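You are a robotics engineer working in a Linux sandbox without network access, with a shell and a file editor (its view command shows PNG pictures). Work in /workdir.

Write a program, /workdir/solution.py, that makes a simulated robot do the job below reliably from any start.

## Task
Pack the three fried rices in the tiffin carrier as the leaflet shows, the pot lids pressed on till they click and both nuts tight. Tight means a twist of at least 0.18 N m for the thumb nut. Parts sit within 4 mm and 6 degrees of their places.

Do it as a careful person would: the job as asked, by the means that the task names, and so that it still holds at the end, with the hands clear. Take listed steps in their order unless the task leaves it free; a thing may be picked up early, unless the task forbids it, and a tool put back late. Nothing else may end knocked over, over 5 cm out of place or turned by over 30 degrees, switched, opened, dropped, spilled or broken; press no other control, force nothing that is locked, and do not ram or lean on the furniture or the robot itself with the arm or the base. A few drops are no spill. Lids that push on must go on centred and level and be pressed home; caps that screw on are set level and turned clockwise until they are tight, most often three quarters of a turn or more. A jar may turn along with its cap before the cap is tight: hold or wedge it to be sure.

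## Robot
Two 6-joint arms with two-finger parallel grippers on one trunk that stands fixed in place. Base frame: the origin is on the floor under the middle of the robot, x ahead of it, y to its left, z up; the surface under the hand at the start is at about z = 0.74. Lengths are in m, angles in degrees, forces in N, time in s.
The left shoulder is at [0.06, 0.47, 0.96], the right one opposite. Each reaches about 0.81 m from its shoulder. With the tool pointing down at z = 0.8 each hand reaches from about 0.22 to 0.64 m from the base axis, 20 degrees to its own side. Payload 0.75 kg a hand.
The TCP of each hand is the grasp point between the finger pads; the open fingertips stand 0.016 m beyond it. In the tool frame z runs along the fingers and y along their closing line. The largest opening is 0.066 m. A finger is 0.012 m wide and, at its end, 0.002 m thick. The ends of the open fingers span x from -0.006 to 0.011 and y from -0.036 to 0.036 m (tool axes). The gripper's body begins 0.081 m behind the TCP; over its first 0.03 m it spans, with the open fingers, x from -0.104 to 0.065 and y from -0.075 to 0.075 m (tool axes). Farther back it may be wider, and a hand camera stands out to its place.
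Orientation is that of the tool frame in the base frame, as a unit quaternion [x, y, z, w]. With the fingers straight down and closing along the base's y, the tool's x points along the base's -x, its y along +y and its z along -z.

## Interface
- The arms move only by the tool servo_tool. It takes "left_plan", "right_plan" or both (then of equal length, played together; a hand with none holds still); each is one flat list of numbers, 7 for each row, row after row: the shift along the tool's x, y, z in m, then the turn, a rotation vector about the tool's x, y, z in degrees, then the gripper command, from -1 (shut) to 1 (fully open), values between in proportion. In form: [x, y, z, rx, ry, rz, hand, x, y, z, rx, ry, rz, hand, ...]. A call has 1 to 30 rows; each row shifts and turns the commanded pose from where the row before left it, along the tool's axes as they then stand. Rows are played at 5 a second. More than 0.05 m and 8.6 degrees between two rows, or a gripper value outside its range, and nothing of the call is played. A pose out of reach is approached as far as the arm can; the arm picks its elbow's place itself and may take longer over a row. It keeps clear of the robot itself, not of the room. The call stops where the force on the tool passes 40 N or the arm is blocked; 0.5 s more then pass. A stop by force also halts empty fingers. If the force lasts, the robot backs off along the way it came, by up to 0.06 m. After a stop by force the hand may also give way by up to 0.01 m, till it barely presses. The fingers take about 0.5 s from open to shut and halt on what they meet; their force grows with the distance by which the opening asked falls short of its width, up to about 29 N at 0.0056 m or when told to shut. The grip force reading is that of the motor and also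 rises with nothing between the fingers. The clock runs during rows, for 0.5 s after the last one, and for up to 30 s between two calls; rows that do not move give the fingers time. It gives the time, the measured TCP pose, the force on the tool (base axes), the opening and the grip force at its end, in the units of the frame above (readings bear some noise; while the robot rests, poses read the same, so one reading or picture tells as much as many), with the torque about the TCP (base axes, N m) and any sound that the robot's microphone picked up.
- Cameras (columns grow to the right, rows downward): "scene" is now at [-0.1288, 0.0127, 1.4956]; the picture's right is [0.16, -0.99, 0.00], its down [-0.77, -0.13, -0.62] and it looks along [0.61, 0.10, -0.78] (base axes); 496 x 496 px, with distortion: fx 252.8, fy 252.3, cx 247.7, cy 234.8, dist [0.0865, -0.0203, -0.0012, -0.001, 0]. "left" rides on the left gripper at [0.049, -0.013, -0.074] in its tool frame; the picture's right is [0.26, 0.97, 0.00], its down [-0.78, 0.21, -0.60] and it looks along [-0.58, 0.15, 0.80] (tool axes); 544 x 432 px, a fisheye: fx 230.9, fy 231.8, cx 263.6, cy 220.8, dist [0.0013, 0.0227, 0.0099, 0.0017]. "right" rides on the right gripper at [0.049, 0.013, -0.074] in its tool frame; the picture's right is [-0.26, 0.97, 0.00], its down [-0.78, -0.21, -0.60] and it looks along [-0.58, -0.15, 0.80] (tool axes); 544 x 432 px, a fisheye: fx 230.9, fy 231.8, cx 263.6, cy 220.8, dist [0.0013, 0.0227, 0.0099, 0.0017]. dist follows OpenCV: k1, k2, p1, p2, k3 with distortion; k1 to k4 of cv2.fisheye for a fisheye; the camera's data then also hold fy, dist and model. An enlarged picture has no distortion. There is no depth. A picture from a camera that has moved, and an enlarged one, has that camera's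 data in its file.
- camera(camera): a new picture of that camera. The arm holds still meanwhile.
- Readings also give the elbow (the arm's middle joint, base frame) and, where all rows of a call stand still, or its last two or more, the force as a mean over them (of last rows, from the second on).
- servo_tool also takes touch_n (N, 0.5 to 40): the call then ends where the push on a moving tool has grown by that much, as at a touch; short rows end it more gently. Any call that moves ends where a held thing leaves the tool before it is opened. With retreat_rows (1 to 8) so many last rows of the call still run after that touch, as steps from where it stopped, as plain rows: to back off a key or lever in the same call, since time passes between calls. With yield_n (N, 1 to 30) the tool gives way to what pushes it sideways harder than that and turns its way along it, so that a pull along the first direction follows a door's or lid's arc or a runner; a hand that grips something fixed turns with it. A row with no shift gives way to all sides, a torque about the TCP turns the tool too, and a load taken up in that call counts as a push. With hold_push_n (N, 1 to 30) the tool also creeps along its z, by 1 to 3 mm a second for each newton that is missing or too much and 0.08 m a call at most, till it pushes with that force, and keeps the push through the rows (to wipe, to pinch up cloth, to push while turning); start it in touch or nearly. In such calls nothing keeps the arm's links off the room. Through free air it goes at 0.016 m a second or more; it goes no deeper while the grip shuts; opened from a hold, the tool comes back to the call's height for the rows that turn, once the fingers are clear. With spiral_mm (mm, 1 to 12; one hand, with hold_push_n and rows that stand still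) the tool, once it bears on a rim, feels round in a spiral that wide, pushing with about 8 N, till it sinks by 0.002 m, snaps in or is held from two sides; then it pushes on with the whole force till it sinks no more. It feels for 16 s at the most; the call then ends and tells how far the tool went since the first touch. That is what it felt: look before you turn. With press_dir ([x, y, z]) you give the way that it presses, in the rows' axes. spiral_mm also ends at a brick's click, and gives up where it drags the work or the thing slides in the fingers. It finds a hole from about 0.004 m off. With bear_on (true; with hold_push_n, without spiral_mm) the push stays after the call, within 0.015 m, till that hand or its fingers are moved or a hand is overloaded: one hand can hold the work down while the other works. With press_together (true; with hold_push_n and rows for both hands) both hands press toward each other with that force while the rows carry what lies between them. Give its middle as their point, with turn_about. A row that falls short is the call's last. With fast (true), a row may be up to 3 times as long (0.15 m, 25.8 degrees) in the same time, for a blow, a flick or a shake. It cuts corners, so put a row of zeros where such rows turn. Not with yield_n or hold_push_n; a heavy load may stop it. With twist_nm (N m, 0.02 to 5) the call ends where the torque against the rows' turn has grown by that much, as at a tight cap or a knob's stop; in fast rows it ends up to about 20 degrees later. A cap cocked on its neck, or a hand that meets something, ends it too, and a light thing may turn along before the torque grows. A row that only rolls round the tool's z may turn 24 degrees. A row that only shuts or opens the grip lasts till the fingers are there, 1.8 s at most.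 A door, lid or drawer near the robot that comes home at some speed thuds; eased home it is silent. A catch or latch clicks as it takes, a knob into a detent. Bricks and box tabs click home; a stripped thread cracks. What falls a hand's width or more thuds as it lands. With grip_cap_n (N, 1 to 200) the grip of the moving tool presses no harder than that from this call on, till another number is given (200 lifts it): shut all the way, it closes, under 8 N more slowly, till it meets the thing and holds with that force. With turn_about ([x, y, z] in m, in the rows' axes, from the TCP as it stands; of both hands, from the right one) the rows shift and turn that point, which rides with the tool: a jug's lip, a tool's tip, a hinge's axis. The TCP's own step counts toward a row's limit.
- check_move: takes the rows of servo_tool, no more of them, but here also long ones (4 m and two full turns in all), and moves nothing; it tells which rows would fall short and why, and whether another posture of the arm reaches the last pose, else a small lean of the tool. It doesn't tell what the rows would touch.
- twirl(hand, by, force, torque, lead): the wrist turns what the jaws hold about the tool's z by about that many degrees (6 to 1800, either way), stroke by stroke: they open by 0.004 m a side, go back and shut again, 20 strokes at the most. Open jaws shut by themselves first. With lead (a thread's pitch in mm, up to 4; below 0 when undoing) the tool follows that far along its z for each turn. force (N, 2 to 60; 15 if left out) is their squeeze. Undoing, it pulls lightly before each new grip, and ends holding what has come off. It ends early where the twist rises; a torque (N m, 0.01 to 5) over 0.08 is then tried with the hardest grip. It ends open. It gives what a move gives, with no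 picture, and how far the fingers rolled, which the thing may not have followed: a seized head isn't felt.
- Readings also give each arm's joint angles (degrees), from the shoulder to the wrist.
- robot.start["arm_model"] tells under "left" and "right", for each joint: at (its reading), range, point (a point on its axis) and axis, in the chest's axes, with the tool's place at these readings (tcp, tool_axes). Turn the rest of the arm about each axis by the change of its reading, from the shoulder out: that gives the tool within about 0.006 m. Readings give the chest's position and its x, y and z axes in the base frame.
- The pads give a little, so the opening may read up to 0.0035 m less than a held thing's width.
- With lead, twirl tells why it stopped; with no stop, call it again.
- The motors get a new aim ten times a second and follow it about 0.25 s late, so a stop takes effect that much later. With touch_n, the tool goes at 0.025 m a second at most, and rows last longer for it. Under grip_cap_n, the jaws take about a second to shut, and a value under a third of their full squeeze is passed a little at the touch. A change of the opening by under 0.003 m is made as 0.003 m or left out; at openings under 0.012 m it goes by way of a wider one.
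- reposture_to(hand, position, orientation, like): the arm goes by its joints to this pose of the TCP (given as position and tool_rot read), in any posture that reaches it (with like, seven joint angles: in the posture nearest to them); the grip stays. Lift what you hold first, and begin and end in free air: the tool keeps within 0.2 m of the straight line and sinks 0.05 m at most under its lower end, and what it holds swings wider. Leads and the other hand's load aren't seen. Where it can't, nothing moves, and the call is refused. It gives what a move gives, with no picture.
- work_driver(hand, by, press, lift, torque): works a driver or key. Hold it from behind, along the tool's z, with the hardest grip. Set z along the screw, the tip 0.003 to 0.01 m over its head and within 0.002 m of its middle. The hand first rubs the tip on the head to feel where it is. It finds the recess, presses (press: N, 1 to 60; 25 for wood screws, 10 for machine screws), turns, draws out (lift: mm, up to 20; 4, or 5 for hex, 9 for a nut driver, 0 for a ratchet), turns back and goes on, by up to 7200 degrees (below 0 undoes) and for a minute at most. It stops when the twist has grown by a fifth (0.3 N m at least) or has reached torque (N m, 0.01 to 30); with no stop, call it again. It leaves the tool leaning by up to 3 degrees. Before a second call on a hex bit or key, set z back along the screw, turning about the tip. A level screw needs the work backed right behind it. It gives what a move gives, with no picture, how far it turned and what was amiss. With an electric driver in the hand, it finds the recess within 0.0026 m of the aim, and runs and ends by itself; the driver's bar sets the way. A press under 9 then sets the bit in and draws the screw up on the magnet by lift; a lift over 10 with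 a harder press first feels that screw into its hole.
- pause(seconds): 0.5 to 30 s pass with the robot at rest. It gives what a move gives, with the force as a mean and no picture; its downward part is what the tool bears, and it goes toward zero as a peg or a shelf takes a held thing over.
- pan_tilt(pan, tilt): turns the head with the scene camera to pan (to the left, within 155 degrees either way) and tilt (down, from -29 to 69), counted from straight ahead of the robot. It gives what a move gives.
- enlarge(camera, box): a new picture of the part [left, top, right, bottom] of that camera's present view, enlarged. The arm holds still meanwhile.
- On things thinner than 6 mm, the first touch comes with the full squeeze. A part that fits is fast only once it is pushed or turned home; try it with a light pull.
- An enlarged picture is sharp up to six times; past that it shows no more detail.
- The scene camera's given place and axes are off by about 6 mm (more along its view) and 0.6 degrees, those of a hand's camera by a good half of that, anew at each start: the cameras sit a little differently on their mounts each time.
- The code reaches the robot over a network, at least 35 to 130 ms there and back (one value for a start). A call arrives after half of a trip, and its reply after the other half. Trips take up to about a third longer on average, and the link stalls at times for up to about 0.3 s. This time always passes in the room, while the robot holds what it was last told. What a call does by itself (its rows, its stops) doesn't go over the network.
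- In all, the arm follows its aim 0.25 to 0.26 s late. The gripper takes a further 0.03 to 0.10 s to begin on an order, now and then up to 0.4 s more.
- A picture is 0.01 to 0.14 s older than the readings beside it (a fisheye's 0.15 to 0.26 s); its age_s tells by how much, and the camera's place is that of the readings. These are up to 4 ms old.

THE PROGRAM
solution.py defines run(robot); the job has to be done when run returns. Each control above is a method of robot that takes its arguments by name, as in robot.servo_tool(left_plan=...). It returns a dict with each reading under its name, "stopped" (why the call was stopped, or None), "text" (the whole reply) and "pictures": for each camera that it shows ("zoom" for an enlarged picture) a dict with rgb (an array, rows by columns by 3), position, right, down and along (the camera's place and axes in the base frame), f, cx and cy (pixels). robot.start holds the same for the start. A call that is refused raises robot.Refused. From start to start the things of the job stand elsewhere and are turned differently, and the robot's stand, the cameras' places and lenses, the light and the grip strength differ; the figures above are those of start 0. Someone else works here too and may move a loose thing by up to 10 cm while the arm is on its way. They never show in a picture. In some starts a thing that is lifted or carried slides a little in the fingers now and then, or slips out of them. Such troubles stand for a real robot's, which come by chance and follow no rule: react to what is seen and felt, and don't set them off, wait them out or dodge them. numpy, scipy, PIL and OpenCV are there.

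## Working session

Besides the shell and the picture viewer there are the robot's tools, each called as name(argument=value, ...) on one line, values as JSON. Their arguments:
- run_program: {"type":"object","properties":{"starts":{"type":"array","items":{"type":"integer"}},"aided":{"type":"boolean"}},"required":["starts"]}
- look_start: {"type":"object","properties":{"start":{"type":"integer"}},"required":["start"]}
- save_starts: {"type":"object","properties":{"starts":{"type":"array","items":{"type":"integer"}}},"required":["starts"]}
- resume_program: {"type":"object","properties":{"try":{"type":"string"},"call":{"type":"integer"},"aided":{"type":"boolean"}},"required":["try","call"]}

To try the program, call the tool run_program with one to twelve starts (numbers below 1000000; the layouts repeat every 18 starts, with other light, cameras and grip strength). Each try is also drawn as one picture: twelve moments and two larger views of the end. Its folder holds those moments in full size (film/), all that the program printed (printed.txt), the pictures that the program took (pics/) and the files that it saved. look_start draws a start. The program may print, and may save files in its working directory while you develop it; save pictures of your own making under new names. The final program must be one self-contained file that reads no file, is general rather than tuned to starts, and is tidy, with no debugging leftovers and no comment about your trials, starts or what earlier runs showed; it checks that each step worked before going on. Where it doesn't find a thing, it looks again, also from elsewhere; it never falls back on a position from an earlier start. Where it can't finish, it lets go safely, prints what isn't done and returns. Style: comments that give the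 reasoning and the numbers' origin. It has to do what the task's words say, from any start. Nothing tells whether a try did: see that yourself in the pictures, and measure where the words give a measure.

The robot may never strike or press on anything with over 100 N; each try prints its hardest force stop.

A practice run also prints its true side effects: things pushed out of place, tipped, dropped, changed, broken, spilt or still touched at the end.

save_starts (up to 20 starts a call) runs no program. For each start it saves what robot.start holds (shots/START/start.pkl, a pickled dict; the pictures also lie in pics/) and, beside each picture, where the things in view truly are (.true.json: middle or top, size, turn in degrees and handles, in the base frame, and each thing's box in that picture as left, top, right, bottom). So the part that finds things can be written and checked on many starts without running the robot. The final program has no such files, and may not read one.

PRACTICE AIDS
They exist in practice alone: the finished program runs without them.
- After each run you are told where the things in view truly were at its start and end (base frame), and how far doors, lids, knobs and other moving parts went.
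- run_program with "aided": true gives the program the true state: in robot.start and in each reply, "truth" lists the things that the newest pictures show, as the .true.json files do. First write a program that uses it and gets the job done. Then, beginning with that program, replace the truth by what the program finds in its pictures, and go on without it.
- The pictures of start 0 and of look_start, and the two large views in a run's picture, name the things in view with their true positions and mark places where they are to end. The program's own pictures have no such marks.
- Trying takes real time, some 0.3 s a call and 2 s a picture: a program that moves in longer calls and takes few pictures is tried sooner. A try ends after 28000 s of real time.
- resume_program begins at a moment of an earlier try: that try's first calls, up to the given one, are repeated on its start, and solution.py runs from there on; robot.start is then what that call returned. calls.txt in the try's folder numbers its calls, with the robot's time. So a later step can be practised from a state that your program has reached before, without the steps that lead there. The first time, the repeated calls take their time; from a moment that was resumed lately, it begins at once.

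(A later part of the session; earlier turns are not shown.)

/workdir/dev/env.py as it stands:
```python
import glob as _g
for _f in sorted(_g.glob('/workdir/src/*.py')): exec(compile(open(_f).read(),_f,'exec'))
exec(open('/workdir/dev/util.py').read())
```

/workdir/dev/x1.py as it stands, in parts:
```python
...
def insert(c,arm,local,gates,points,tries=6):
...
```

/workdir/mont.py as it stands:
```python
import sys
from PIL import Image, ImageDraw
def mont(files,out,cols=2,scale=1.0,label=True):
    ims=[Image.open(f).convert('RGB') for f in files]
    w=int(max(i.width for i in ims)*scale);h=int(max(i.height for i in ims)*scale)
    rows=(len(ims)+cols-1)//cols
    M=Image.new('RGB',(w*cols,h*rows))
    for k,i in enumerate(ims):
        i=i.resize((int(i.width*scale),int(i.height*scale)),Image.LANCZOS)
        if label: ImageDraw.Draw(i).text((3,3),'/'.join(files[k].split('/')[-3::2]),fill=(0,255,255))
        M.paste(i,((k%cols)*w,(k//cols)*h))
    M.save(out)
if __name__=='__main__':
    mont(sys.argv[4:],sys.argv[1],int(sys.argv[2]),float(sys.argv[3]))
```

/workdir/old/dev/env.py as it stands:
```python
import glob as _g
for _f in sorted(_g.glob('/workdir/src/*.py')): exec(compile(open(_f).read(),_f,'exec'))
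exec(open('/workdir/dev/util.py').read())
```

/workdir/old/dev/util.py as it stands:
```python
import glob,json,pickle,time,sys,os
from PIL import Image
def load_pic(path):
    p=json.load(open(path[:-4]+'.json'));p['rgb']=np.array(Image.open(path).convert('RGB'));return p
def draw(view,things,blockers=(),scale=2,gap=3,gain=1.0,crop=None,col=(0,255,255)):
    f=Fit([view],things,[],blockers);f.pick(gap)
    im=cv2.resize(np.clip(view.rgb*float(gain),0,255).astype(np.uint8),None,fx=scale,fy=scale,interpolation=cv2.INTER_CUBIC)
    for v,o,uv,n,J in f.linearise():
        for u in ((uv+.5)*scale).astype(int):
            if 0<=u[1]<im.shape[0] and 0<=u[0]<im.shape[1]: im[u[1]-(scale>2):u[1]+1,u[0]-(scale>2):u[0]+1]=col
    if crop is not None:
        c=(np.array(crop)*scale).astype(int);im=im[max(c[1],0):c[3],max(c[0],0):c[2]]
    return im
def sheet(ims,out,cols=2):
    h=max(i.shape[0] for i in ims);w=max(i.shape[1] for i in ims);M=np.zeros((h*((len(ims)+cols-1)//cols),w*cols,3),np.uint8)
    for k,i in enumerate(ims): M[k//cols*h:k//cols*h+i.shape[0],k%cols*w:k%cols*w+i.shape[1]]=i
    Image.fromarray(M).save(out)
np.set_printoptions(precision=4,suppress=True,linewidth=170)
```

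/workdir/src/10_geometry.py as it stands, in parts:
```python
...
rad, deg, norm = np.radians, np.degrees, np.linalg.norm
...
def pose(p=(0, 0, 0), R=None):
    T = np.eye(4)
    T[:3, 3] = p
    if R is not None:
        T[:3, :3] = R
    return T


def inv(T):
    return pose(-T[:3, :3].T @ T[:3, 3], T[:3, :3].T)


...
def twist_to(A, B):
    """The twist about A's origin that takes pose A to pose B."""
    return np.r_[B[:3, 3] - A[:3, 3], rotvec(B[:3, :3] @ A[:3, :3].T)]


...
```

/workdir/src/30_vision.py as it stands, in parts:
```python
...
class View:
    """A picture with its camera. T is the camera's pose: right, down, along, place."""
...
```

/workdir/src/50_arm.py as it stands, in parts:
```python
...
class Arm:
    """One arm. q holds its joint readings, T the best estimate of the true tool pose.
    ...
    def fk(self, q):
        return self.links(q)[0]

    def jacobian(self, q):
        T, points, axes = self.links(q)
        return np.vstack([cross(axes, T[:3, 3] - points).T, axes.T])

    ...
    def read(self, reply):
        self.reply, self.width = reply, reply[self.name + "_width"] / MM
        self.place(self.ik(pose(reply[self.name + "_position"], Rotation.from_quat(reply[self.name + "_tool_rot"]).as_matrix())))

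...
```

run_program(starts=[3,21,39,57], aided=true)

```text
start 3: the program ran to its end; ended at 255 s after 166 calls; force stops 1, the hardest at 40 N; side effects: none; picture: runs/008_start3/film.png
truly, at the start (base frame, m): red tier middle [0.531, 0.365, 0.774], turned 57.0 degrees; red garnish pot middle [0.354, 0.19, 0.766], turned -90.0 degrees; yellow tier middle [0.399, -0.27, 0.774], turned -90.0 degrees; yellow garnish pot middle [0.39, 0.321, 0.766], turned 83.0 degrees; green tier middle [0.264, 0.353, 0.774], turned 71.0 degrees; green garnish pot middle [0.518, 0.176, 0.766], turned -112.0 degrees; carrier lid middle [0.304, -0.135, 0.764], turned -90.0 degrees; carrier handle middle [0.493, -0.1, 0.771], turned 179.0 degrees; travel chopstick middle [0.539, -0.225, 0.839], turned -90.0 degrees; travel chopstick middle [0.539, -0.275, 0.839], turned -90.0 degrees; bamboo rice paddle middle [0.537, -0.325, 0.824], turned -90.0 degrees; pot lid middle [0.314, 0.12, 0.754], turned 47.0 degrees; pot lid middle [0.279, 0.047, 0.754], turned -90.0 degrees; pot lid middle [0.279, -0.021, 0.754], turned -90.0 degrees; thumb nut middle [0.297, -0.35, 0.756], turned -2.0 degrees; tiffin carrier frame middle [0.458, 0.03, 0.843], turned -90.0 degrees
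truly, at the end (base frame, m): red tier middle [0.444, 0.028, 0.778], turned 91.0 degrees; red garnish pot middle [0.443, 0.029, 0.776], turned -170.0 degrees; yellow tier middle [0.399, -0.27, 0.774], turned -90.0 degrees; yellow garnish pot middle [0.39, 0.321, 0.766], turned 83.0 degrees; green tier middle [0.264, 0.353, 0.774], turned 71.0 degrees; green garnish pot middle [0.518, 0.176, 0.766], turned -112.0 degrees; carrier lid middle [0.304, -0.135, 0.764], turned -90.0 degrees; carrier handle middle [0.493, -0.1, 0.771], turned 179.0 degrees; travel chopstick middle [0.539, -0.225, 0.839], turned -90.0 degrees; travel chopstick middle [0.539, -0.275, 0.839], turned -90.0 degrees; bamboo rice paddle middle [0.537, -0.325, 0.824], turned -90.0 degrees; pot lid middle [0.444, 0.029, 0.792], turned -179.0 degrees; pot lid middle [0.279, 0.047, 0.754], turned -90.0 degrees; pot lid middle [0.279, -0.021, 0.754], turned -90.0 degrees; thumb nut middle [0.587, -0.35, 0.753], turned -96.0 degrees; thumb nut middle [0.297, -0.35, 0.756], turned -2.0 degrees
55 -0.41 -0.12][0.14 0.21 0.03] | frame 0.83/264 [ 0.08  0.15 -0.03] -0.0 | held 0.93/82 [ 0.04 -0.13  0.15] [-0.75 -0.3   0.19] tilt1.2 0.5s
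   off [ 0.83  0.7  -0.11] [-0.8  -0.88  0.07]
   m l n1 e[ 1.82 -0.68  1.38][-0.19 -0.37  0.21] F[ 1.8 -3.2 -1. ] t224.5  
   m l n1 e[-1.81  0.9  -1.71][ 0.33  0.21 -0.05] F[-3.1  6.1 -0.7] t225.9  
   m l n1 e[-0.2  -1.    0.98][-0.14 -0.01 -0.04] F[ 0.5 -1.7 -0.4] t227.4  
   m l n1 e[ 0.59  1.1  -0.91][ 0.11  0.09 -0.1 ] F[-2.3  2.3 -0.9] t228.8  
   m l n1 e[ 0.74 -0.27  0.09][-0.19 -0.37  0.22] F[ 4.1 -6.2 -0.4] t230.4  
L37 l sc0.79 d[-0.43 -0.61  0.07][0.12 0.15 0.07] | frame 0.82/268 [ 0.11 -0.07 -0.07] 0.0 | held 0.88/83 [ 0.05 -0.08  0.17] [-0.98 -0.29  0.25] tilt1.1 0.4s
   off [-0.67  0.34  0.43] [-1.13 -0.07  0.54]
   m l n6 e[ 0.23 -0.23  1.29][ 0.06 -0.01 -0.23] F[ 3.2 -4.2 -0.2] t233.4  
L38 l sc0.75 d[-0.81 -0.87 -0.09][0.08 0.21 0.05] | frame 0.80/209 [-0.01  0.04 -0.02] -0.0 | held 0.90/78 [-0.24  0.36 -0.55] [ 1.42  1.15 -0.4 ] tilt1.7 0.4s
  seat [-0.56  1.62 -9.38] [ 1.43  0.96 -0.55]
   m l n3 e[-1.19  1.33 -2.18][0.07 0.05 0.1 ] F[-1.4  1.2 -1. ] t237.0  
L39 l sc0.73 d[-0.74 -0.67  0.08][0.11 0.08 0.07] | cap 0.95/64 [-0.05 -0.6  -1.76] -0.0 0.4s
  ON [ -0.95   2.08 -11.13] [ 1.42  0.96 -0.56]
   m l n2 e[0.49 0.41 0.8 ][-0.01 -0.12  0.08] F[-1.7  3.9 -0.6] t240.9  
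L40 l sc0.74 d[-0.53 -0.89 -0.15][ 0.04  0.28 -0.17] | cap 0.96/36 [ 0.51 -0.14 -0.69] -0.0 0.6s
   SOUND heard: snap
   m l n3 e[ 1.88 -0.41  6.41][-0.26 -0.23  0.1 ] F[-5.1  8.1  0.2] t243.5  
  press 5 [ 2.76  0.63 -1.21] [-0.19  0.25 -0.18]
   m l n2 e[ 1.39 -0.71  4.91][-0.18 -0.14 -0.24] F[-3.2  5.7  2.7] t245.1  
  press 10 [ 1.63  0.77 -0.08] [-0.28  0.12  0.15]
   m l n2 e[ 1.1  -0.7   4.71][-0.23 -0.25 -0.01] F[-3.5  4.4  5.1] t247.2  
  press 18 [ 1.28  0.75 -0.04] [-0.22  0.25 -0.07]
   m l n2 e[ 0.89 -0.71  5.11][-0.21 -0.14 -0.13] F[-4.   7.   1.9] t249.2  
  press 26 [ 1.28  0.81 -0.48] [-0.25  0.13  0.04]
   m l n2 e[-0.87 -0.69  5.52][ 0.08 -0.49 -0.27] F[ 0.8 -1.3 -0.2] t250.7 stopped in row 5 (left hand): the force on the tool passed its limit at 40 N (the readings are from after the stop); the commanded pose is now the measured one 
  press 33 [-0.1   0.89 -1.66] [-0.07  0.45  0.33]
   m l n3 e[-0.26  2.33 -5.57][ 0.73  0.41 -0.22] F[-1.  -0.3 -0.6] t252.6  
L41 l sc0.76 d[-1.1  -0.78 -0.12][0.09 0.21 0.16] | cap 0.97/69 [-0.07  2.1   1.09] -0.0 0.4s
  DONE [  0.12   0.38 -10.73] [ 1.41  0.94 -0.63]
real 576

start 21: the program ran to its end; ended at 88 s after 63 calls; force stops 0; side effects: tiffin frame is still touched; picture: runs/008_start21/film.png
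truly, at the start (base frame, m): red tier middle [0.531, 0.365, 0.774], turned 57.0 degrees; red garnish pot middle [0.354, 0.19, 0.766], turned -90.0 degrees; yellow tier middle [0.399, -0.27, 0.774], turned -90.0 degrees; yellow garnish pot middle [0.39, 0.321, 0.766], turned 83.0 degrees; green tier middle [0.264, 0.353, 0.774], turned 71.0 degrees; green garnish pot middle [0.518, 0.176, 0.766], turned -112.0 degrees; carrier lid middle [0.304, -0.135, 0.764], turned -90.0 degrees; carrier handle middle [0.493, -0.1, 0.771], turned 179.0 degrees; travel chopstick middle [0.539, -0.225, 0.839], turned -90.0 degrees; travel chopstick middle [0.539, -0.275, 0.839], turned -90.0 degrees; bamboo rice paddle middle [0.537, -0.325, 0.824], turned -90.0 degrees; pot lid middle [0.314, 0.12, 0.754], turned 47.0 degrees; pot lid middle [0.279, 0.047, 0.754], turned -90.0 degrees; pot lid middle [0.279, -0.021, 0.754], turned -90.0 degrees; thumb nut middle [0.297, -0.35, 0.756], turned -2.0 degrees; tiffin carrier board middle [0.404, 0.03, 0.767], turned -90.0 degrees
truly, at the end (base frame, m): red tier middle [0.531, 0.365, 0.774], turned 57.0 degrees; red garnish pot middle [0.354, 0.19, 0.766], turned -90.0 degrees; yellow tier middle [0.399, -0.27, 0.774], turned -90.0 degrees; yellow garnish pot middle [0.39, 0.321, 0.766], turned 83.0 degrees; green tier middle [0.264, 0.354, 0.774], turned 71.0 degrees; green garnish pot middle [0.518, 0.176, 0.766], turned -112.0 degrees; carrier lid middle [0.303, -0.136, 0.764], turned -90.0 degrees; carrier handle middle [0.493, -0.1, 0.771], turned 179.0 degrees; travel chopstick middle [0.539, -0.225, 0.839], turned -90.0 degrees; travel chopstick middle [0.539, -0.275, 0.839], turned -90.0 degrees; bamboo rice paddle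 middle [0.537, -0.325, 0.824], turned -90.0 degrees; pot lid middle [0.314, 0.12, 0.754], turned 47.0 degrees; pot lid middle [0.279, 0.048, 0.754], turned -90.0 degrees; pot lid middle [0.279, -0.02, 0.754], turned -90.0 degrees; thumb nut middle [0.587, -0.35, 0.753], turned -96.0 degrees; thumb nut middle [0.352, -0.071, 0.756], turned -33.0 degrees
res', 'chest position', 'chest axes', 'time', 'text'}
L11 r sc0.67 d[0.13 1.85 0.24][-0.12  0.19  0.11] | frame 0.54/316 [-4.39  0.54 -0.01] -1.7 | nut 0.25/49 [-0.01  3.53 -1.4 ] -0.7 0.3s
  nut [ -8.88   2.17 -26.97] [-0.64  3.66  5.28]
TWIRL ['time: 81.3', 'right_position: [0.4299, -0.0279, 0.9339]', 'right_tool_rot: [-0.371, 0.926, 0.006, 0.07]', 'right_contact_force: [1.0, -0.7, 0.3]', 'right_mean force: [1.74, -1.67, -0.81]', 'right_wrist_torque: [-0.02, -0.06, 0.04]', 'right_width: 0.0', 'right_finger_force: 25.7', 'right_joint angles: [51.3, 43.9, 0.0, 46.7, -3.4, 82.1, 7.9]', 'fingers rolled: 0.0', 'strokes: 0', 'stopped: the jaws are shut, and hold nothing'] {'head pan, tilt', 'fingers rolled', 'truth', 'stopped', 'strokes', 'pictures', 'chest position', 'chest axes', 'time', 'text'}
L12 r sc0.73 d[ 1.06 -0.03  0.46][-0.29 -0.23 -0.26] | frame 0.64/327 [-0.79  0.05  0.36] -0.8 | nut 0.44/29 [ 4.19 -0.08  0.35] 0.0 0.3s
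  nut [-11.28   6.81 -26.31] [-0.29  3.07  6.09]
TWIRL ['time: 84.3', 'right_position: [0.4296, -0.0276, 0.934]', 'right_tool_rot: [-0.371, 0.926, 0.006, 0.07]', 'right_contact_force: [1.6, -0.3, -0.5]', 'right_mean force: [1.58, -0.74, -0.19]', 'right_wrist_torque: [-0.03, -0.06, 0.05]', 'right_width: 0.0', 'right_finger_force: 25.8', 'right_joint angles: [51.3, 43.9, 0.0, 46.7, -3.4, 82.1, 7.9]', 'fingers rolled: 0.0', 'strokes: 0', 'stopped: the jaws are shut, and hold nothing'] {'head pan, tilt', 'fingers rolled', 'truth', 'stopped', 'strokes', 'pictures', 'chest position', 'chest axes', 'time', 'text'}
L13 r sc0.73 d[0.68 0.42 0.38][-0.01  0.09 -0.08] | frame 0.67/334 [ 0.03  0.08 -1.08] -0.4 | nut 0.45/29 [ 0.24 -0.11  0.  ] -0.3 0.4s
  nut [-12.46   7.92 -24.74] [-0.45  2.64  6.13]
TWIRL ['time: 87.2', 'right_position: [0.4293, -0.0272, 0.9343]', 'right_tool_rot: [-0.371, 0.926, 0.006, 0.07]', 'right_contact_force: [1.4, -0.1, 0.4]', 'right_mean force: [1.83, -0.52, -0.29]', 'right_wrist_torque: [-0.02, -0.06, 0.05]', 'right_width: 0.0', 'right_finger_force: 25.5', 'right_joint angles: [51.3, 43.9, 0.0, 46.6, -3.4, 82.1, 7.9]', 'fingers rolled: 0.0', 'strokes: 0', 'stopped: the jaws are shut, and hold nothing'] {'head pan, tilt', 'fingers rolled', 'truth', 'stopped', 'strokes', 'pictures', 'chest position', 'chest axes', 'time', 'text'}
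L14 r sc0.74 d[0.6  0.43 0.01][ 0.02 -0.   -0.04] | frame 0.67/338 [ 0.22 -0.11 -0.12] -0.0 | nut 0.49/30 [0.05 0.06 0.29] -0.3 0.4s
  nut [-12.71   7.65 -24.28] [-0.38  2.59  5.87]
real 229

start 39: the program ran to its end; ended at 134 s after 88 calls; force stops 0; side effects: none; picture: runs/008_start39/film.png
truly, at the start (base frame, m): red tier middle [0.531, 0.365, 0.774], turned 57.0 degrees; red garnish pot middle [0.354, 0.19, 0.766], turned -90.0 degrees; yellow tier middle [0.399, -0.27, 0.774], turned -90.0 degrees; yellow garnish pot middle [0.39, 0.321, 0.766], turned 83.0 degrees; green tier middle [0.264, 0.353, 0.774], turned 71.0 degrees; green garnish pot middle [0.518, 0.176, 0.766], turned -112.0 degrees; carrier lid middle [0.304, -0.135, 0.764], turned -90.0 degrees; carrier handle middle [0.493, -0.1, 0.771], turned 179.0 degrees; travel chopstick middle [0.539, -0.225, 0.839], turned -90.0 degrees; travel chopstick middle [0.539, -0.275, 0.839], turned -90.0 degrees; bamboo rice paddle middle [0.537, -0.325, 0.824], turned -90.0 degrees; pot lid middle [0.314, 0.12, 0.754], turned 47.0 degrees; pot lid middle [0.279, 0.047, 0.754], turned -90.0 degrees; pot lid middle [0.279, -0.021, 0.754], turned -90.0 degrees; thumb nut middle [0.297, -0.35, 0.756], turned -2.0 degrees; tiffin carrier frame middle [0.458, 0.03, 0.843], turned -90.0 degrees
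truly, at the end (base frame, m): red tier middle [0.531, 0.365, 0.774], turned 57.0 degrees; red garnish pot middle [0.354, 0.19, 0.766], turned -90.0 degrees; yellow tier middle [0.415, 0.039, 0.778], turned -89.0 degrees; yellow garnish pot middle [0.39, 0.321, 0.766], turned 83.0 degrees; green tier middle [0.264, 0.353, 0.774], turned 72.0 degrees; green garnish pot middle [0.518, 0.176, 0.766], turned -112.0 degrees; carrier lid middle [0.304, -0.135, 0.764], turned -90.0 degrees; carrier handle middle [0.493, -0.1, 0.771], turned 179.0 degrees; travel chopstick middle [0.539, -0.225, 0.839], turned -90.0 degrees; travel chopstick middle [0.539, -0.275, 0.839], turned -90.0 degrees; bamboo rice paddle middle [0.537, -0.325, 0.824], turned -90.0 degrees; pot lid middle [0.314, 0.12, 0.754], turned 47.0 degrees; pot lid middle [0.279, 0.047, 0.754], turned -90.0 degrees; pot lid middle [0.279, -0.021, 0.754], turned -90.0 degrees; thumb nut middle [0.587, -0.349, 0.753], turned -96.0 degrees; thumb nut middle [0.297, -0.35, 0.756], turned -2.0 degrees
-0.02 -0.08 -0.02] tilt0.1 0.3s
   off [-0.67  0.77 -1.78] [-0.09  0.08 -0.12]
   m r n1 e[ 0.19 -0.82 -1.34][-0.36 -0.05 -0.02] F[ 3.   5.1 -2.4] t106.9  
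   m r n1 e[-0.11 -0.03  0.  ][ 0.12  0.15 -0.17] F[ 0.4 -0.1 -4.2] t108.2  
L21 r sc0.71 d[-0.94  1.03 -0.22][-0.08  0.02  0.03] | frame 0.68/227 [ 0.04 -0.09 -0.11] 0.0 | held 0.63/381 [ 0.   -0.02  0.  ] [-0.02  0.03 -0.05] tilt0.2 0.3s
   off [-1.22  1.   -0.28] [ 0.03  0.24 -0.23]
   m r n1 e[ 0.28 -0.51 -0.07][-0.12 -0.08 -0.12] F[ 9.  11.9 -0.5] t110.0  
   m r n1 e[0.25 0.76 3.86][ 0.21 -0.23 -0.12] F[ 1.8  2.2 -2.9] t111.3  
   m r n1 e[-1.7  -0.71 -2.09][-0.23  0.44  0.25] F[-5.3 -8.4 -6.6] t112.7  
   m r n1 e[-0.2  -0.6  -2.58][-0.2  -0.01 -0.12] F[-3.2 -5.6 -5.5] t114.1  
   m r n1 e[-0.82 -0.42  0.83][-0.05  0.13  0.22] F[-5.4 -8.5 -6.7] t115.6  
L22 r sc0.71 d[-1.02  1.03  0.09][-0.1   0.14 -0.1 ] | frame 0.68/226 [0.01 0.06 0.21] 0.1 | held 0.63/382 [-0.04  0.04 -0.03] [0.07 0.09 0.04] tilt0.3 0.3s
   off [-2.1   0.63  0.41] [-0.07  0.4   0.05]
   m r n1 e[0.66 1.49 3.81][ 0.59 -0.2   0.04] F[-1.8 -4.4 -4.5] t117.4  
   m r n1 e[-0.02 -1.18  0.75][-0.15  0.02 -0.03] F[-5.1 -7.1 -6. ] t118.7  
   m r n1 e[-0.26  1.5   3.5 ][ 0.44 -0.35 -0.14] F[ 5.   6.6 -0.3] t120.1  
   m r n1 e[-0.31 -0.47 -2.47][-0.24  0.26 -0.02] F[-5.2 -6.9 -6.2] t121.5  
   m r n1 e[ 1.07  0.62 -0.75][-0.06 -0.22 -0.05] F[-1.9 -2.1 -5. ] t122.8  
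   m r n3 e[-0.11 -0.51 -2.94][ 0.01  0.02 -0.07] F[ 7.5 12.2 -0.9] t124.6  
L23 r sc0.69 d[0.2  1.63 2.88][ 0.07  0.2  -0.  ] | frame 0.64/233 [ 0.05 -0.   -2.64] -1.0 | held 0.64/378 [0.33 0.69 0.54] [ 0.91 -0.78  0.18] tilt1.2 0.3s
  GATE 127 0 [ -0.6    1.   124.23   2.45   1.05 121.54]
   m r n12 e[1.83 0.12 2.2 ][ 0.22 -0.13  0.15] F[ 1.6  1.6 -2.5] t128.5  
L24 r sc0.71 d[-1.02 -0.23 -4.56][ 0.33  1.12 -0.26] | frame 0.65/201 [ 0.06 -0.45 -2.04] 1.1 | held 0.66/377 [-0.05  0.21 -0.1 ] [-0.1   0.08  0.01] tilt0.8 0.3s
  low [-0.08  0.95  8.56] [ 0.32  0.99 -1.16]
   m r n3 e[1.54 0.57 4.34][ 0.27 -0.12 -0.24] F[ 2.1  0.2 -1.9] t130.6  
L25 r sc0.71 d[-0.91  1.26  0.32][ 0.05  0.09 -0.06] | frame 0.65/165 [ 0.74 -0.18  0.01] 0.1 | held 0.67/383 [ 0.26 -0.56  0.32] [ 0.34 -0.32 -0.51] tilt1.0 0.3s
  seat [0.25 1.44 1.99] [ 0.56 -0.38 -0.92]
   m r n3 e[-1.1  -1.27 -2.14][0.11 0.02 0.7 ] F[1.  0.9 0.1] t133.8  
L26 r sc0.74 d[ 0.01  0.81 -1.13][ 0.24  0.31 -0.21] | yellow tier 0.69/389 [-1.03 -0.79 -2.64] 0.5 0.4s
  DONE [-0.82  0.67 -0.64] [ 0.47 -0.17 -0.38]
real 281

start 57: the program ran to its end; ended at 79 s after 46 calls; force stops 0; side effects: none; picture: runs/008_start57/film.png
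truly, at the start (base frame, m): red tier middle [0.531, 0.365, 0.774], turned 57.0 degrees; red garnish pot middle [0.354, 0.19, 0.766], turned -90.0 degrees; yellow tier middle [0.399, -0.27, 0.774], turned -90.0 degrees; yellow garnish pot middle [0.39, 0.321, 0.766], turned 83.0 degrees; green tier middle [0.264, 0.353, 0.774], turned 71.0 degrees; green garnish pot middle [0.518, 0.176, 0.766], turned -112.0 degrees; carrier lid middle [0.304, -0.135, 0.764], turned -90.0 degrees; carrier handle middle [0.493, -0.1, 0.771], turned 179.0 degrees; travel chopstick middle [0.539, -0.225, 0.839], turned -90.0 degrees; travel chopstick middle [0.539, -0.275, 0.839], turned -90.0 degrees; bamboo rice paddle middle [0.537, -0.325, 0.824], turned -90.0 degrees; pot lid middle [0.314, 0.12, 0.754], turned 47.0 degrees; pot lid middle [0.279, 0.047, 0.754], turned -90.0 degrees; pot lid middle [0.279, -0.021, 0.754], turned -90.0 degrees; thumb nut middle [0.587, -0.35, 0.753], turned -96.0 degrees; thumb nut middle [0.297, -0.35, 0.756], turned -2.0 degrees
truly, at the end (base frame, m): red tier middle [0.531, 0.365, 0.774], turned 57.0 degrees; red garnish pot middle [0.354, 0.19, 0.766], turned -90.0 degrees; yellow tier middle [0.399, -0.27, 0.774], turned -90.0 degrees; yellow garnish pot middle [0.39, 0.321, 0.766], turned 83.0 degrees; green tier middle [0.264, 0.353, 0.774], turned 71.0 degrees; green garnish pot middle [0.518, 0.176, 0.766], turned -112.0 degrees; carrier lid middle [0.305, -0.134, 0.764], turned -90.0 degrees; carrier handle middle [0.495, -0.097, 0.771], turned 179.0 degrees; travel chopstick middle [0.539, -0.225, 0.839], turned -90.0 degrees; travel chopstick middle [0.539, -0.275, 0.839], turned -90.0 degrees; bamboo rice paddle middle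 [0.537, -0.325, 0.824], turned -90.0 degrees; pot lid middle [0.314, 0.12, 0.754], turned 47.0 degrees; pot lid middle [0.279, 0.047, 0.754], turned -90.0 degrees; pot lid middle [0.279, -0.021, 0.754], turned -90.0 degrees; thumb nut middle [0.297, -0.35, 0.756], turned -2.0 degrees; tiffin carrier board middle [0.404, 0.03, 0.767], turned -90.0 degrees
93  1.14  0.03] F[ 5.7  4.8 -3.1] t37.1  
L5 r sc0.76 d[ 0.75  2.62 -0.33][-0.22 -0.24  0.  ] | held 0.82/126 [ 1.93 -0.36  1.5 ] [ 0.29 -3.94 -0.26] tilt5.0 0.3s
  width 16.799999999999997 mean force [5.94, 5.38, -3.31]
   m r n1 e[-1.36  0.35 -2.48][-0.46  0.24  0.07] F[-2.  -1.4 -3.3] t40.4  
   m r n1 e[0.07 0.83 0.17][0.12 0.01 0.17] F[ 4.   2.6 -3.6] t41.8  
   m r n3 e[0.91 1.02 8.5 ][ 0.58 -0.44  0.14] F[-4.1 -2.9 -1.8] t43.6  
L6 r sc0.75 d[ 0.48  2.24 -0.48][-0.06 -0.67  0.16] | held 0.81/126 [-0.06 -0.59  0.13] [ 1.27  0.31 -0.24] tilt2.5 0.5s
   m r n5 e[-1.04 -1.69 -4.3 ][-0.23  0.46  0.21] F[ 8.   6.6 -0.5] t47.6  
PLAN lid [ 54.  30. 104.   0.  46.  -6.]
   m r n24 e[ 1.5  -1.67  5.66][ 0.51 -1.   -0.06] F[-1.7 -2.2 -0.2] t53.8  
L7 r sc0.78 d[ 0.55  1.19 -0.5 ][-0.1   0.21  0.03] | lid 0.89/175 [-0.42 -0.12  0.04] -0.0 0.5s
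   m r n2 e[ 0.96 -0.59 -0.92][-0.24 -0.12 -0.06] F[ 1.1  1.8 -0.3] t56.0  
L8 r sc0.76 d[ 1.1  -0.33 -0.36][-0.28  0.    0.09] | lid 0.88/190 [-0.03  0.1   0.  ] -0.0 0.4s
   m r n3 e[1.05 0.58 0.75][-0.03 -0.03 -0.03] F[ 0.6  1.4 -0.5] t58.2  
   m r n1 e[0.64 1.79 0.48][ 0.25 -0.26 -0.03] F[-0.4  1.1 -0.6] t59.7  
   m r n1 e[-1.27 -1.62 -0.99][-0.31  0.2  -0.03] F[-2.  -3.1 -1.9] t61.1  
   m r n1 e[-0.46 -0.02 -0.16][-0.09  0.07 -0.18] F[-1.4 -1.1 -0.9] t62.5  
   m r n4 e[-0.49  0.34 -1.76][0.07 0.17 0.04] F[ 1.2  2.2 -2.4] t65.7  
L9 r sc0.78 d[ 1.46  0.38 -0.13][-0.01 -0.17 -0.07] | held 0.84/202 [-0.93 -1.39  0.34] [ 0.03  0.04 -0.04] tilt0.2 0.4s
  width 20.6 mean force [1.12, 1.94, -2.33]
   m r n2 e[-0.12 -1.52  0.85][-0.29  0.14 -0.07] F[-3.  -5.3 -1.7] t69.2  
   m r n1 e[0.88 0.98 0.09][ 0.05 -0.19  0.03] F[-1.   0.9 -1.3] t70.5  
   m r n1 e[ 1.82 -0.34  0.09][ 0.08 -0.04 -0.07] F[ 0.2  1.3 -1. ] t71.9  
   m r n1 e[0.1  0.47 0.29][ 0.08 -0.04 -0.07] F[ 2.4  2.  -0.7] t73.3  
   m r n3 e[-0.53  0.33  2.52][-0.14  0.1   0.02] F[-0.7  0.   8.2] t75.1  
L10 r sc0.77 d[ 1.25  0.35 -0.28][-0.05  0.06  0.03] | held 0.85/201 [-0.14  0.15 -0.06] [-0.04 -0.35 -0.08] tilt0.3 0.3s
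   m r n5 e[-1.   -1.81 -0.66][ 0.18 -0.18  0.06] F[-1.7 -3.  -1.6] t79.0  
Traceback (most recent call last):
  File "solution.py", line 1231, in run
    try: experiment(robot)
         ~~~~~~~~~~^^^^^^^
  File "solution.py", line 1313, in experiment
    t=find(c,k)[0];T1=t.T;cost,arm,g,turn=c.plan(t,t.T,t.T,.03,leans=leans,arms=[R])
                          ^^^^^^^^^^^^^^^
TypeError: cannot unpack non-iterable NoneType object

real 144
```

```bash
cd /workdir; python - <<'E'
import sys;sys.path.insert(0,'dev')
exec(open('/workdir/dev/env.py').read());import kin
for st in(2,14):
  log=pickle.load(open(f'/workdir/runs/006_start{st}/log.pkl','rb'))
  for h in('left','right'):
    M=inv(kin.pose(log[0][3],h))@View(log[0][3]['pictures'][h]).given
    E=np.array([twist_to(M,inv(kin.pose(k['read'],h))@View(r['pictures'][h]).given) for tag,cl,cr,r,k in log if tag=='pic' and k['h']==h][:20])
    print(st,h,M[:3,3]*1e3,E.mean(0)[:3]*1e3,deg(E.mean(0)[3:]),E.std(0)[:3]*1e3)
E
grep -v '^TWIRL' runs/008_start21/printed.txt | cut -c1-200 | tail -32; grep TWIRL runs/008_start21/printed.txt | head -1 | cut -c1-700
```

```text
2 left [ 48.391  -13.1612 -73.7505] [-0.2032  0.3898 -0.0328] [ 0.0248  0.1116 -0.0234] [0.201  0.2345 0.1737]
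2 right [ 50.4398  13.2136 -73.2067] [-0.1845  0.591  -0.1524] [-0.0107 -0.0594 -0.0047] [0.2429 0.1902 0.1229]
14 left [ 49.0638 -12.8599 -73.6415] [-0.0775 -0.0266 -0.3245] [0.0838 0.0798 0.0274] [0.1617 0.2696 0.1823]
14 right [ 47.6447  12.5071 -74.0179] [ 0.3253 -0.2824  0.1661] [ 0.0276 -0.0541  0.0253] [0.194  0.2582 0.2526]
L7 r sc0.70 d[0.35 0.91 0.1 ][ 0.02 -0.15 -0.05] | frame 0.56/308 [-0.91  1.87  0.43] -1.1 | held 0.65/70 [ 0.02  0.42 -0.18] [ 1.48 -0.38 -0.  ] tilt2.0 0.4s
   off [3.57 4.66 0.27] [1.56 0.14 1.02]
   m r n1 e[0.66 0.14 3.  ][-0.05 -0.18  0.09] F[ 2.8 -3.3  9.2] t54.0  
   m r n1 e[-0.25 -0.55  2.13][ 0.05 -0.39  0.08] F[-0.7 -7.4  8.7] t55.4  
   m r n1 e[-0.54 -0.55  1.73][ 0.17 -0.1   0.1 ] F[ 0.5 -5.2  8.6] t56.9  
   m r n1 e[-0.74 -0.25  1.73][ 0.19 -0.09 -0.11] F[ -8.5 -15.8   3.3] t58.3  
   m r n1 e[-0.74  0.35  1.71][ 0.04 -0.03 -0.12] F[-10.9 -18.1   1.9] t59.7  
L8 r sc0.66 d[0.24 0.83 0.33][-0.08  0.08  0.04] | frame 0.52/295 [-2.65  2.18 -0.33] -2.5 | held 0.61/70 [-0.16  0.55 -0.39] [1.41 0.48 0.08] tilt1.7 0.3s
   off [1.77 6.36 1.48] [1.25 0.81 2.46]
   m r n1 e[ 4.67 -3.21  0.42][-0.05 -0.22 -0.14] F[ 6.7  1.1 15.5] t61.6  
   m r n1 e[ 2.96 -2.3   0.93][ 0.01 -0.31 -0.4 ] F[ 8.5 -0.9 16.5] t63.0  
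   m r n1 e[ 2.15 -1.5   0.96][-0.45 -0.13 -0.27] F[ -1.2 -10.6   8.4] t64.5  
   m r n1 e[ 0.34 -0.69  1.15][ 0.17 -0.13 -0.13] F[ -7.6 -19.3   4.3] t65.9  
L9 r sc0.70 d[0.06 0.74 0.37][-0.05 -0.14  0.03] | frame 0.57/283 [-2.24  1.69  0.99] -1.2 | held 0.59/70 [ 0.75 -0.43  0.74] [ 0.08 -3.19 -0.24] tilt4.3 0.4s
   off [3.32 4.34 0.69] [ 0.3  -2.68  0.88]
   m r n1 e[ 0.29 -0.29  2.45][ 0.01 -0.44  0.12] F[ -0.2 -12.   12.7] t67.8  
   m r n1 e[-0.7   0.41  2.75][ 0.1  -0.03  0.11] F[ -7.  -17.8   8.2] t69.2  
   m r n1 e[-0.3   1.1   2.54][ 0.11 -0.02  0.  ] F[ -3.  -13.   13.9] t70.7  
   m r n1 e[-1.11  1.01  2.29][ 0.4  -0.17  0.16] F[ 0.7 -7.7 16.9] t72.1  
   m r n1 e[-1.6   0.82  1.75][0.18 0.13 0.01] F[ -5.8 -15.5  12.9] t73.5  
   m r n5 e[-1.9   0.53  9.86][ 0.88 -0.47  0.27] F[ -4.5 -12.5  18.5] t75.8  
L10 r sc0.69 d[-0.7   0.54  0.35][-0.02  0.18 -0.04] | frame 0.53/283 [-3.09  2.84 -0.46] -3.0 | held 0.60/73 [ 0.15 -0.62  1.54] [0.61 4.48 0.29] tilt4.1 0.3s
  seat [2.12 4.11 3.87] [0.72 5.56 3.51]
L11 r sc0.67 d[0.13 1.85 0.24][-0.12  0.19  0.11] | frame 0.54/316 [-4.39  0.54 -0.01] -1.7 | nut 0.25/49 [-0.01  3.53 -1.4 ] -0.7 0.3s
  nut [ -8.88   2.17 -26.97] [-0.64  3.66  5.28]
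L12 r sc0.73 d[ 1.06 -0.03  0.46][-0.29 -0.23 -0.26] | frame 0.64/327 [-0.79  0.05  0.36] -0.8 | nut 0.44/29 [ 4.19 -0.08  0.35] 0.0 0.3s
  nut [-11.28   6.81 -26.31] [-0.29  3.07  6.09]
L13 r sc0.73 d[0.68 0.42 0.38][-0.01  0.09 -0.08] | frame 0.67/334 [ 0.03  0.08 -1.08] -0.4 | nut 0.45/29 [ 0.24 -0.11  0.  ] -0.3 0.4s
  nut [-12.46   7.92 -24.74] [-0.45  2.64  6.13]
L14 r sc0.74 d[0.6  0.43 0.01][ 0.02 -0.   -0.04] | frame 0.67/338 [ 0.22 -0.11 -0.12] -0.0 | nut 0.49/30 [0.05 0.06 0.29] -0.3 0.4s
  nut [-12.71   7.65 -24.28] [-0.38  2.59  5.87]
real 229
TWIRL ['time: 78.4', 'right_position: [0.4275, -0.0264, 0.9332]', 'right_tool_rot: [-0.372, 0.926, 0.006, 0.069]', 'right_contact_force: [-1.7, -4.6, -1.6]', 'right_mean force: [-1.04, -4.53, 5.67]', 'right_wrist_torque: [0.06, -0.11, 0.02]', 'right_width: 0.009', 'right_finger_force: 0.7', 'right_joint angles: [51.5, 44.0, 0.0, 46.7, -3.3, 82.2, 7.8]', 'heard: thud', 'fingers rolled: 0.0', 'strokes: 0', 'stopped: the grip shut on nothing'] {'head pan, tilt', 'fingers rolled', 'truth', 'stopped', 'strokes', 'heard', 'pictures', 'chest position', 'chest axes', 'time', 'text'}
```

```bash
cd /workdir; ls runs/008_start21 runs/008_start3 | tr '\n' ' '; python mont.py tmp/a.png 3 0.75 runs/008_start21/L00[589].jpg runs/008_start21/L010.jpg runs/008_start21/nut0.png runs/008_start21/held_nut.png
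```

```text
runs/008_start21: L001.jpg L002.jpg L003.jpg L004.jpg L005.jpg L006.jpg L007.jpg L008.jpg L009.jpg L010.jpg L011.jpg L012.jpg L013.jpg L014.jpg calls.txt film film.png held_nut.png log.pkl nut0.png nut1.png nut2.png nut3.png nut4.png pics printed.txt solution.py  runs/008_start3: L001.jpg L002.jpg L003.jpg L004.jpg L005.jpg L006.jpg L007.jpg L008.jpg L009.jpg L010.jpg L011.jpg L012.jpg L013.jpg L014.jpg L015.jpg L016.jpg L017.jpg L018.jpg L019.jpg L020.jpg L021.jpg L022.jpg L023.jpg L024.jpg L025.jpg L026.jpg L027.jpg L028.jpg L029.jpg L030.jpg L031.jpg L032.jpg L033.jpg L034.jpg L035.jpg L036.jpg L037.jpg L038.jpg L039.jpg L040.jpg L041.jpg calls.txt cap_in.png cap_on.png film film.png held_cap.png held_pot.png held_tier.png log.pkl pics printed.txt solution.py 
```

View /workdir/tmp/a.png

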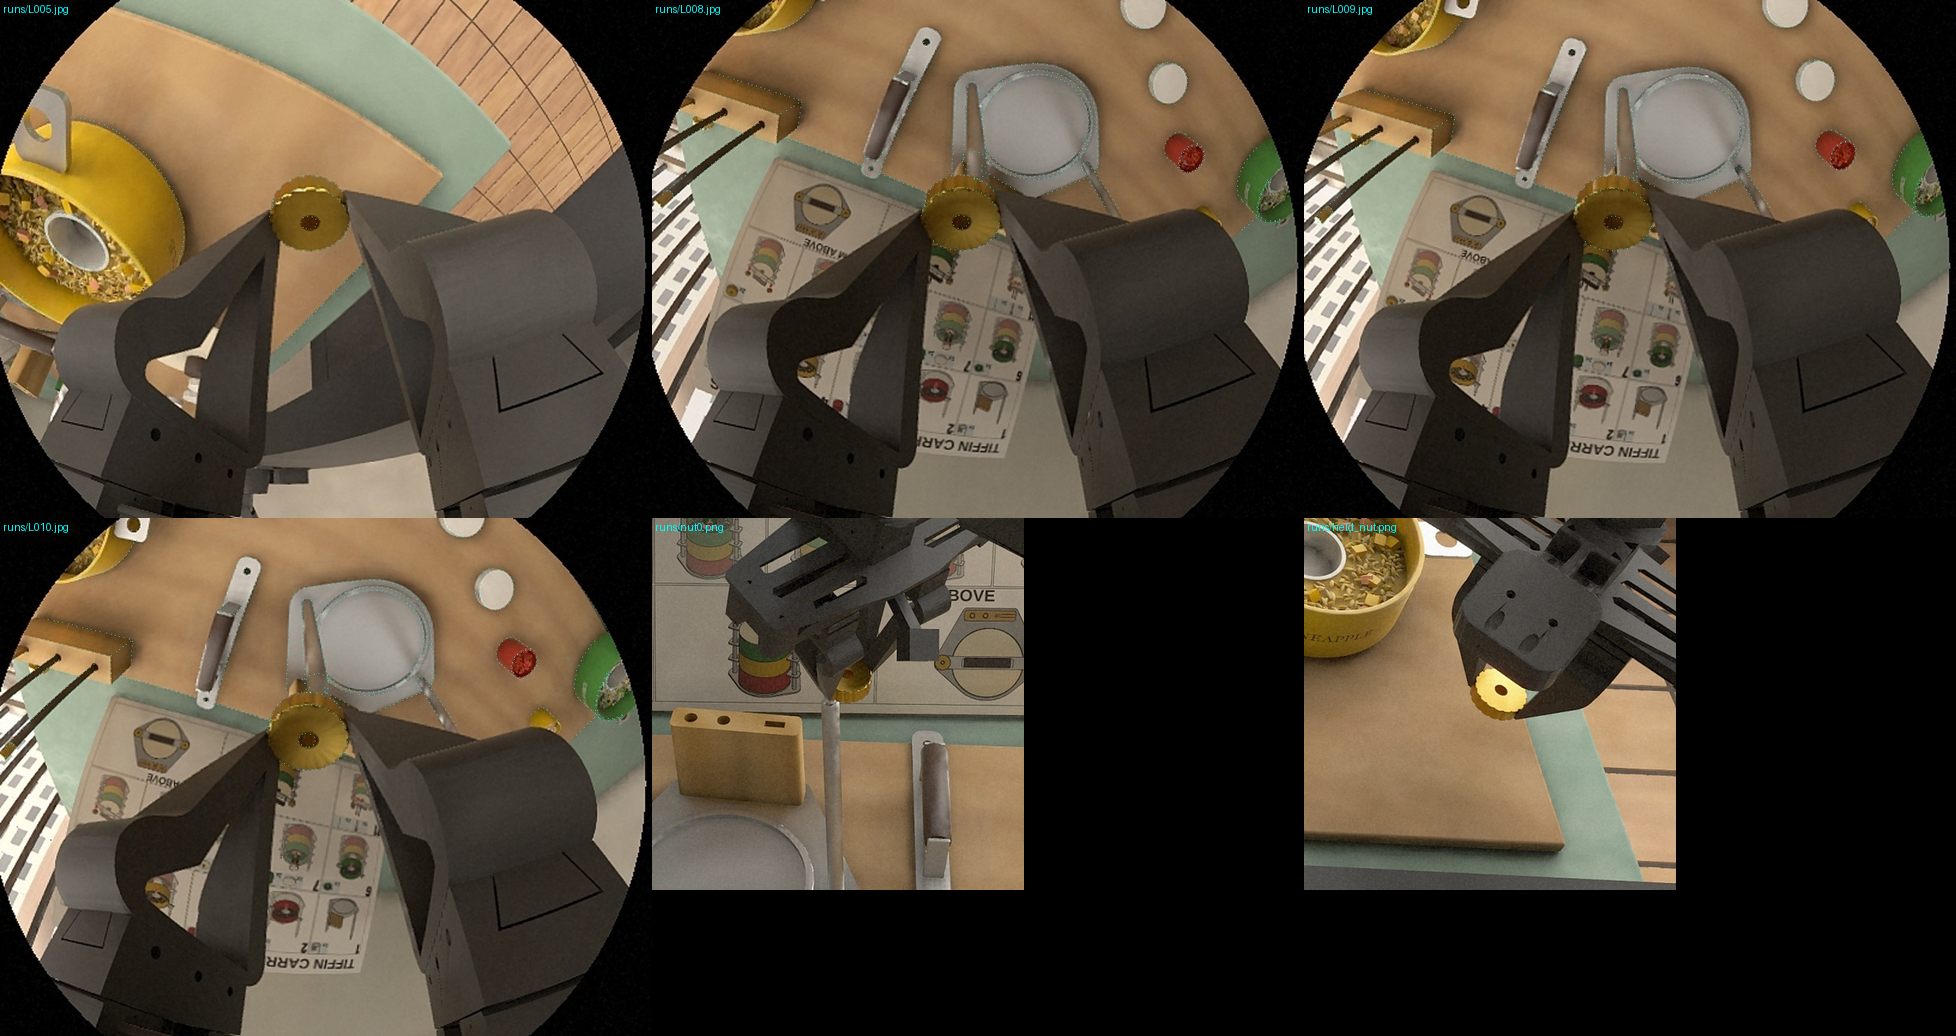

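```bash
cd /workdir; cat > tmp/d.py <<'E'
exec(open('/workdir/dev/env.py').read());sys.path.insert(0,'/workdir/dev');from plot import plot
ims=[];A={}
for h in('left','right'):
    a=A[h]=Arm.__new__(Arm);a.shoulder=np.array([.06,.47 if h=='left' else -.47,.96])
for st in(3,39,57):
    L=pickle.load(open(f'runs/008_start{st}/log.pkl','rb'));prev={};X=[];dq=[]
    for e in L:
        h=e[1]
        if e[0]=='move' and h in prev and e[5].get('free',True):
            r=np.linalg.solve(A[h].jacobian(e[2]),e[3]);X.append((deg(e[2]-r-prev[h]),deg(r),e[4]))
        if e[0]=='look': dq.append((h,deg(e[2]-prev[h]),twist_to(A[h].fk(prev[h]),A[h].fk(e[2]))[:3]*1e3))
        prev[h]=e[2]
    for h in A:
        d=[x for x in dq if x[0]==h]
        if d:print(st,h,'pic-read',np.mean([x[1] for x in d],0).round(2),np.std([x[1] for x in d],0).round(2),np.mean([x[2] for x in d],0).round(2),np.std([x[2] for x in d],0).round(2))
    D=np.array([x[0] for x in X if x[2]<8]);R=np.array([x[1] for x in X if x[2]<8])
    print(' res sd',R.std(0).round(2),'signed mean',(R*np.sign(D)).mean(0).round(2),len(R))
    if st==3:
        for d,r in list(zip(D,R))[20:50]:print(d.round(2),r.round(2))
E
python tmp/d.py
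```

```text
3 left pic-read [-0.03  0.12 -0.27 -0.17  0.25  0.13] [0.07 0.1  0.2  0.11 0.2  0.11] [-0.27 -0.51  0.  ] [0.45 0.37 0.17]
 res sd [0.07 0.21 0.27 0.19 0.25 0.27] signed mean [-0.01 -0.05 -0.01  0.02  0.03  0.03] 78
[ 0.06  0.17 -0.28  0.    0.    0.07] [-0.    0.08 -0.26  0.02  0.17 -0.17]
[-0.07 -0.38  0.84  0.21 -0.48  0.26] [ 0.02  0.14 -0.42 -0.09  0.08  0.06]
[-0.02 -0.15  0.43  0.09 -0.08 -0.06] [-0.    0.1   0.11  0.14 -0.37  0.04]
[ 0.   -0.11 -0.09 -0.14  0.36 -0.04] [ 0.    0.07  0.62  0.1  -0.63  0.04]
[-0.   -0.06 -0.65 -0.1   0.64 -0.05] [ 0.03  0.03 -0.67 -0.13  0.66  0.09]
[-0.03 -0.04  0.67  0.13 -0.66 -0.08] [-0.02  0.06  0.08 -0.06  0.13  0.02]
[-0.14 -0.08  0.7   0.21 -0.6  -0.61] [-0.07 -0.26 -0.06  0.09 -0.38 -0.08]
[ 0.07  0.26  0.07 -0.08  0.37  0.07] [ 0.01  0.24 -0.31 -0.03  0.62 -0.14]
[-0.01 -0.24  0.31  0.03 -0.61  0.15] [ 0.03  0.16  0.18 -0.07 -0.26  0.19]
[-0.03 -0.15 -0.18  0.06  0.26 -0.19] [-0.07 -0.08  0.25  0.2  -0.28  0.08]
[-0.05 -0.18  0.26  0.14 -0.04 -0.18] [ 0.04 -0.02 -0.06 -0.01  0.08  0.14]
[-0.   -2.64 -1.78  0.14  4.14  0.09] [-0.06  0.1   0.41  0.27 -0.67 -0.27]
[-0.01  1.54  0.46  0.14 -1.26 -0.45] [-0.01 -0.06 -0.08 -0.12 -0.05  0.12]
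[ 0.01  1.79  0.41  0.53 -1.85 -0.96] [-0.03 -0.01  0.13 -0.2  -0.06  0.12]
[ 0.03  0.01 -0.13  0.2   0.06 -0.12] [ 0.08 -0.05 -0.06  0.11 -0.12 -0.06]
[ 0.01 -3.53 -0.38 -0.47  3.62  1.56] [-0.05  0.23 -0.16 -0.07  0.03  0.02]
[-0.41  2.14  0.14  1.84 -1.57 -2.2 ] [ 0.07  0.22  0.04  0.08  0.05 -0.32]
[-0.07 -0.22 -0.04 -0.08 -0.04  0.32] [-0.03  0.16 -0.11  0.07 -0.09  0.07]
[-0.43 -0.39  1.26  2.92 -0.84 -2.75] [ 0.04  0.13 -0.05  0.04 -0.2  -0.33]
[-0.05 -0.13  0.05 -0.02  0.2   0.31] [-0.03 -0.07  0.2  -0.11 -0.22  0.27]
[ 0.04  0.08 -0.2   0.11  0.22 -0.27] [ 0.05 -0.04  0.08  0.13  0.34 -0.11]
[-0.05  0.03 -0.08 -0.13 -0.33  0.1 ] [ 0.02  0.14 -0.24 -0.21  0.07  0.4 ]
[ 0.   -1.29 -0.34 -0.87  1.39  1.22] [ 0.04 -0.12  0.27  0.17 -0.12 -0.15]
[-0.33  2.76 -4.93 -1.35  6.81  2.62] [-0.09 -0.03 -0.44 -0.11  0.72 -0.03]
[ 0.08  0.02  0.44  0.11 -0.72  0.04] [-0.05 -0.07 -0.09 -0.15 -0.44  0.16]
[ 0.05  0.08  0.09  0.15  0.43 -0.16] [-0.02 -0.11  0.53  0.15 -0.31  0.04]
[ 0.02  0.11 -0.54 -0.14  0.32 -0.05] [ 0.01 -0.06  0.25 -0.26 -0.03  0.3 ]
[-0.    0.06 -0.25  0.24  0.02 -0.29] [-0.04 -0.06  0.12  0.3  -0.02 -0.5 ]
[ 0.5  -1.03  2.07 -0.4  -3.17  0.23] [ 0.08  0.22 -0.53 -0.   -0.09  0.15]
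[-0.08 -0.22  0.52 -0.01  0.08 -0.14] [ 0.06 -0.05  0.06  0.12  0.09 -0.32]
39 left pic-read [ 0.06 -0.03  0.06 -0.19 -0.08  0.22] [0.04 0.05 0.09 0.08 0.11 0.13] [0.26 0.08 0.15] [0.3  0.17 0.12]
39 right pic-read [ 0.11  0.26 -0.49  0.03  0.33  0.16] [0.07 0.18 0.38 0.07 0.23 0.11] [-0.69  0.97  0.05] [0.39 0.31 0.19]
 res sd [0.11 0.23 0.45 0.17 0.33 0.23] signed mean [ 0.02 -0.05  0.04  0.01  0.02  0.03] 37
57 right pic-read [ 0.06  0.34 -0.56 -0.18  0.22  0.14] [0.13 0.21 0.44 0.08 0.17 0.11] [ 0.93  1.07 -0.34] [0.32 1.15 0.13]
 res sd [0.09 0.36 0.29 0.12 0.25 0.16] signed mean [ 0.   -0.09 -0.12 -0.01 -0.12 -0.04] 17
```

```bash
cd /workdir; cat > tmp/d.py <<'E'
exec(open('/workdir/dev/env.py').read());sys.path.insert(0,'/workdir/dev');import kin
for st in(2,6,10,14):
  log=pickle.load(open(f'/workdir/runs/006_start{st}/log.pkl','rb'))
  for h in('right',):
    E=[];P=[];EL=[]
    for tag,cl,cr,r,k in log:
        if tag=='pic' and k['h']==h:
            rd=k['read'];q=rad(np.array(rd[h+'_joint angles'])[[0,1,3,4,5,6]]);T=kin.fk(h,q)
            E.append(twist_to(T,kin.pose(rd,h)));P.append(twist_to(pose(),inv(T)@View(r['pictures'][h]).given))
    E=np.array(E);P=np.array(P)
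    print(st,h,'pose-joints',E.mean(0)[:3]*1e3,deg(E.mean(0)[3:]),E.std(0)[:3]*1e3,deg(E.std(0)[3:]),'| pic',P.std(0)[:3]*1e3,deg(P.std(0)[3:]))
  if any(e[0]=='pause' for e in log):
    n=0
    for tag,cl,cr,r,k in log:
        if tag in('pause','move') and n<12: n+=1;print(tag,r['time'],r['right_position'],r['right_tool_rot'],r['right_joint angles'])
        if tag=='pic' and k['h']=='right' and n<12: print('      ',r['pictures']['right']['position'],r['pictures']['right']['along'])
E
python tmp/d.py
```

```text
2 right pose-joints [-0.2428 -0.2575  0.1151] [ 0.0418 -0.036  -0.0276] [0.1995 0.219  0.2276] [0.058  0.0566 0.0502] | pic [0.2155 0.2011 0.2639] [0.0569 0.06   0.0439]
6 right pose-joints [-0.23   -0.1823  0.0577] [ 0.0271 -0.0335 -0.0372] [0.2305 0.2179 0.2607] [0.0548 0.0616 0.065 ] | pic [0.281  0.3573 0.3924] [0.077  0.0864 0.0874]Traceback (most recent call last):
  File "/workdir/tmp/d.py", line 3, in <module>
    log=pickle.load(open(f'/workdir/runs/006_start{st}/log.pkl','rb'))
                    ~~~~^^^^^^^^^^^^^^^^^^^^^^^^^^^^^^^^^^^^^^^^^^^^^
FileNotFoundError: [Errno 2] No such file or directory: '/workdir/runs/006_start10/log.pkl'
```

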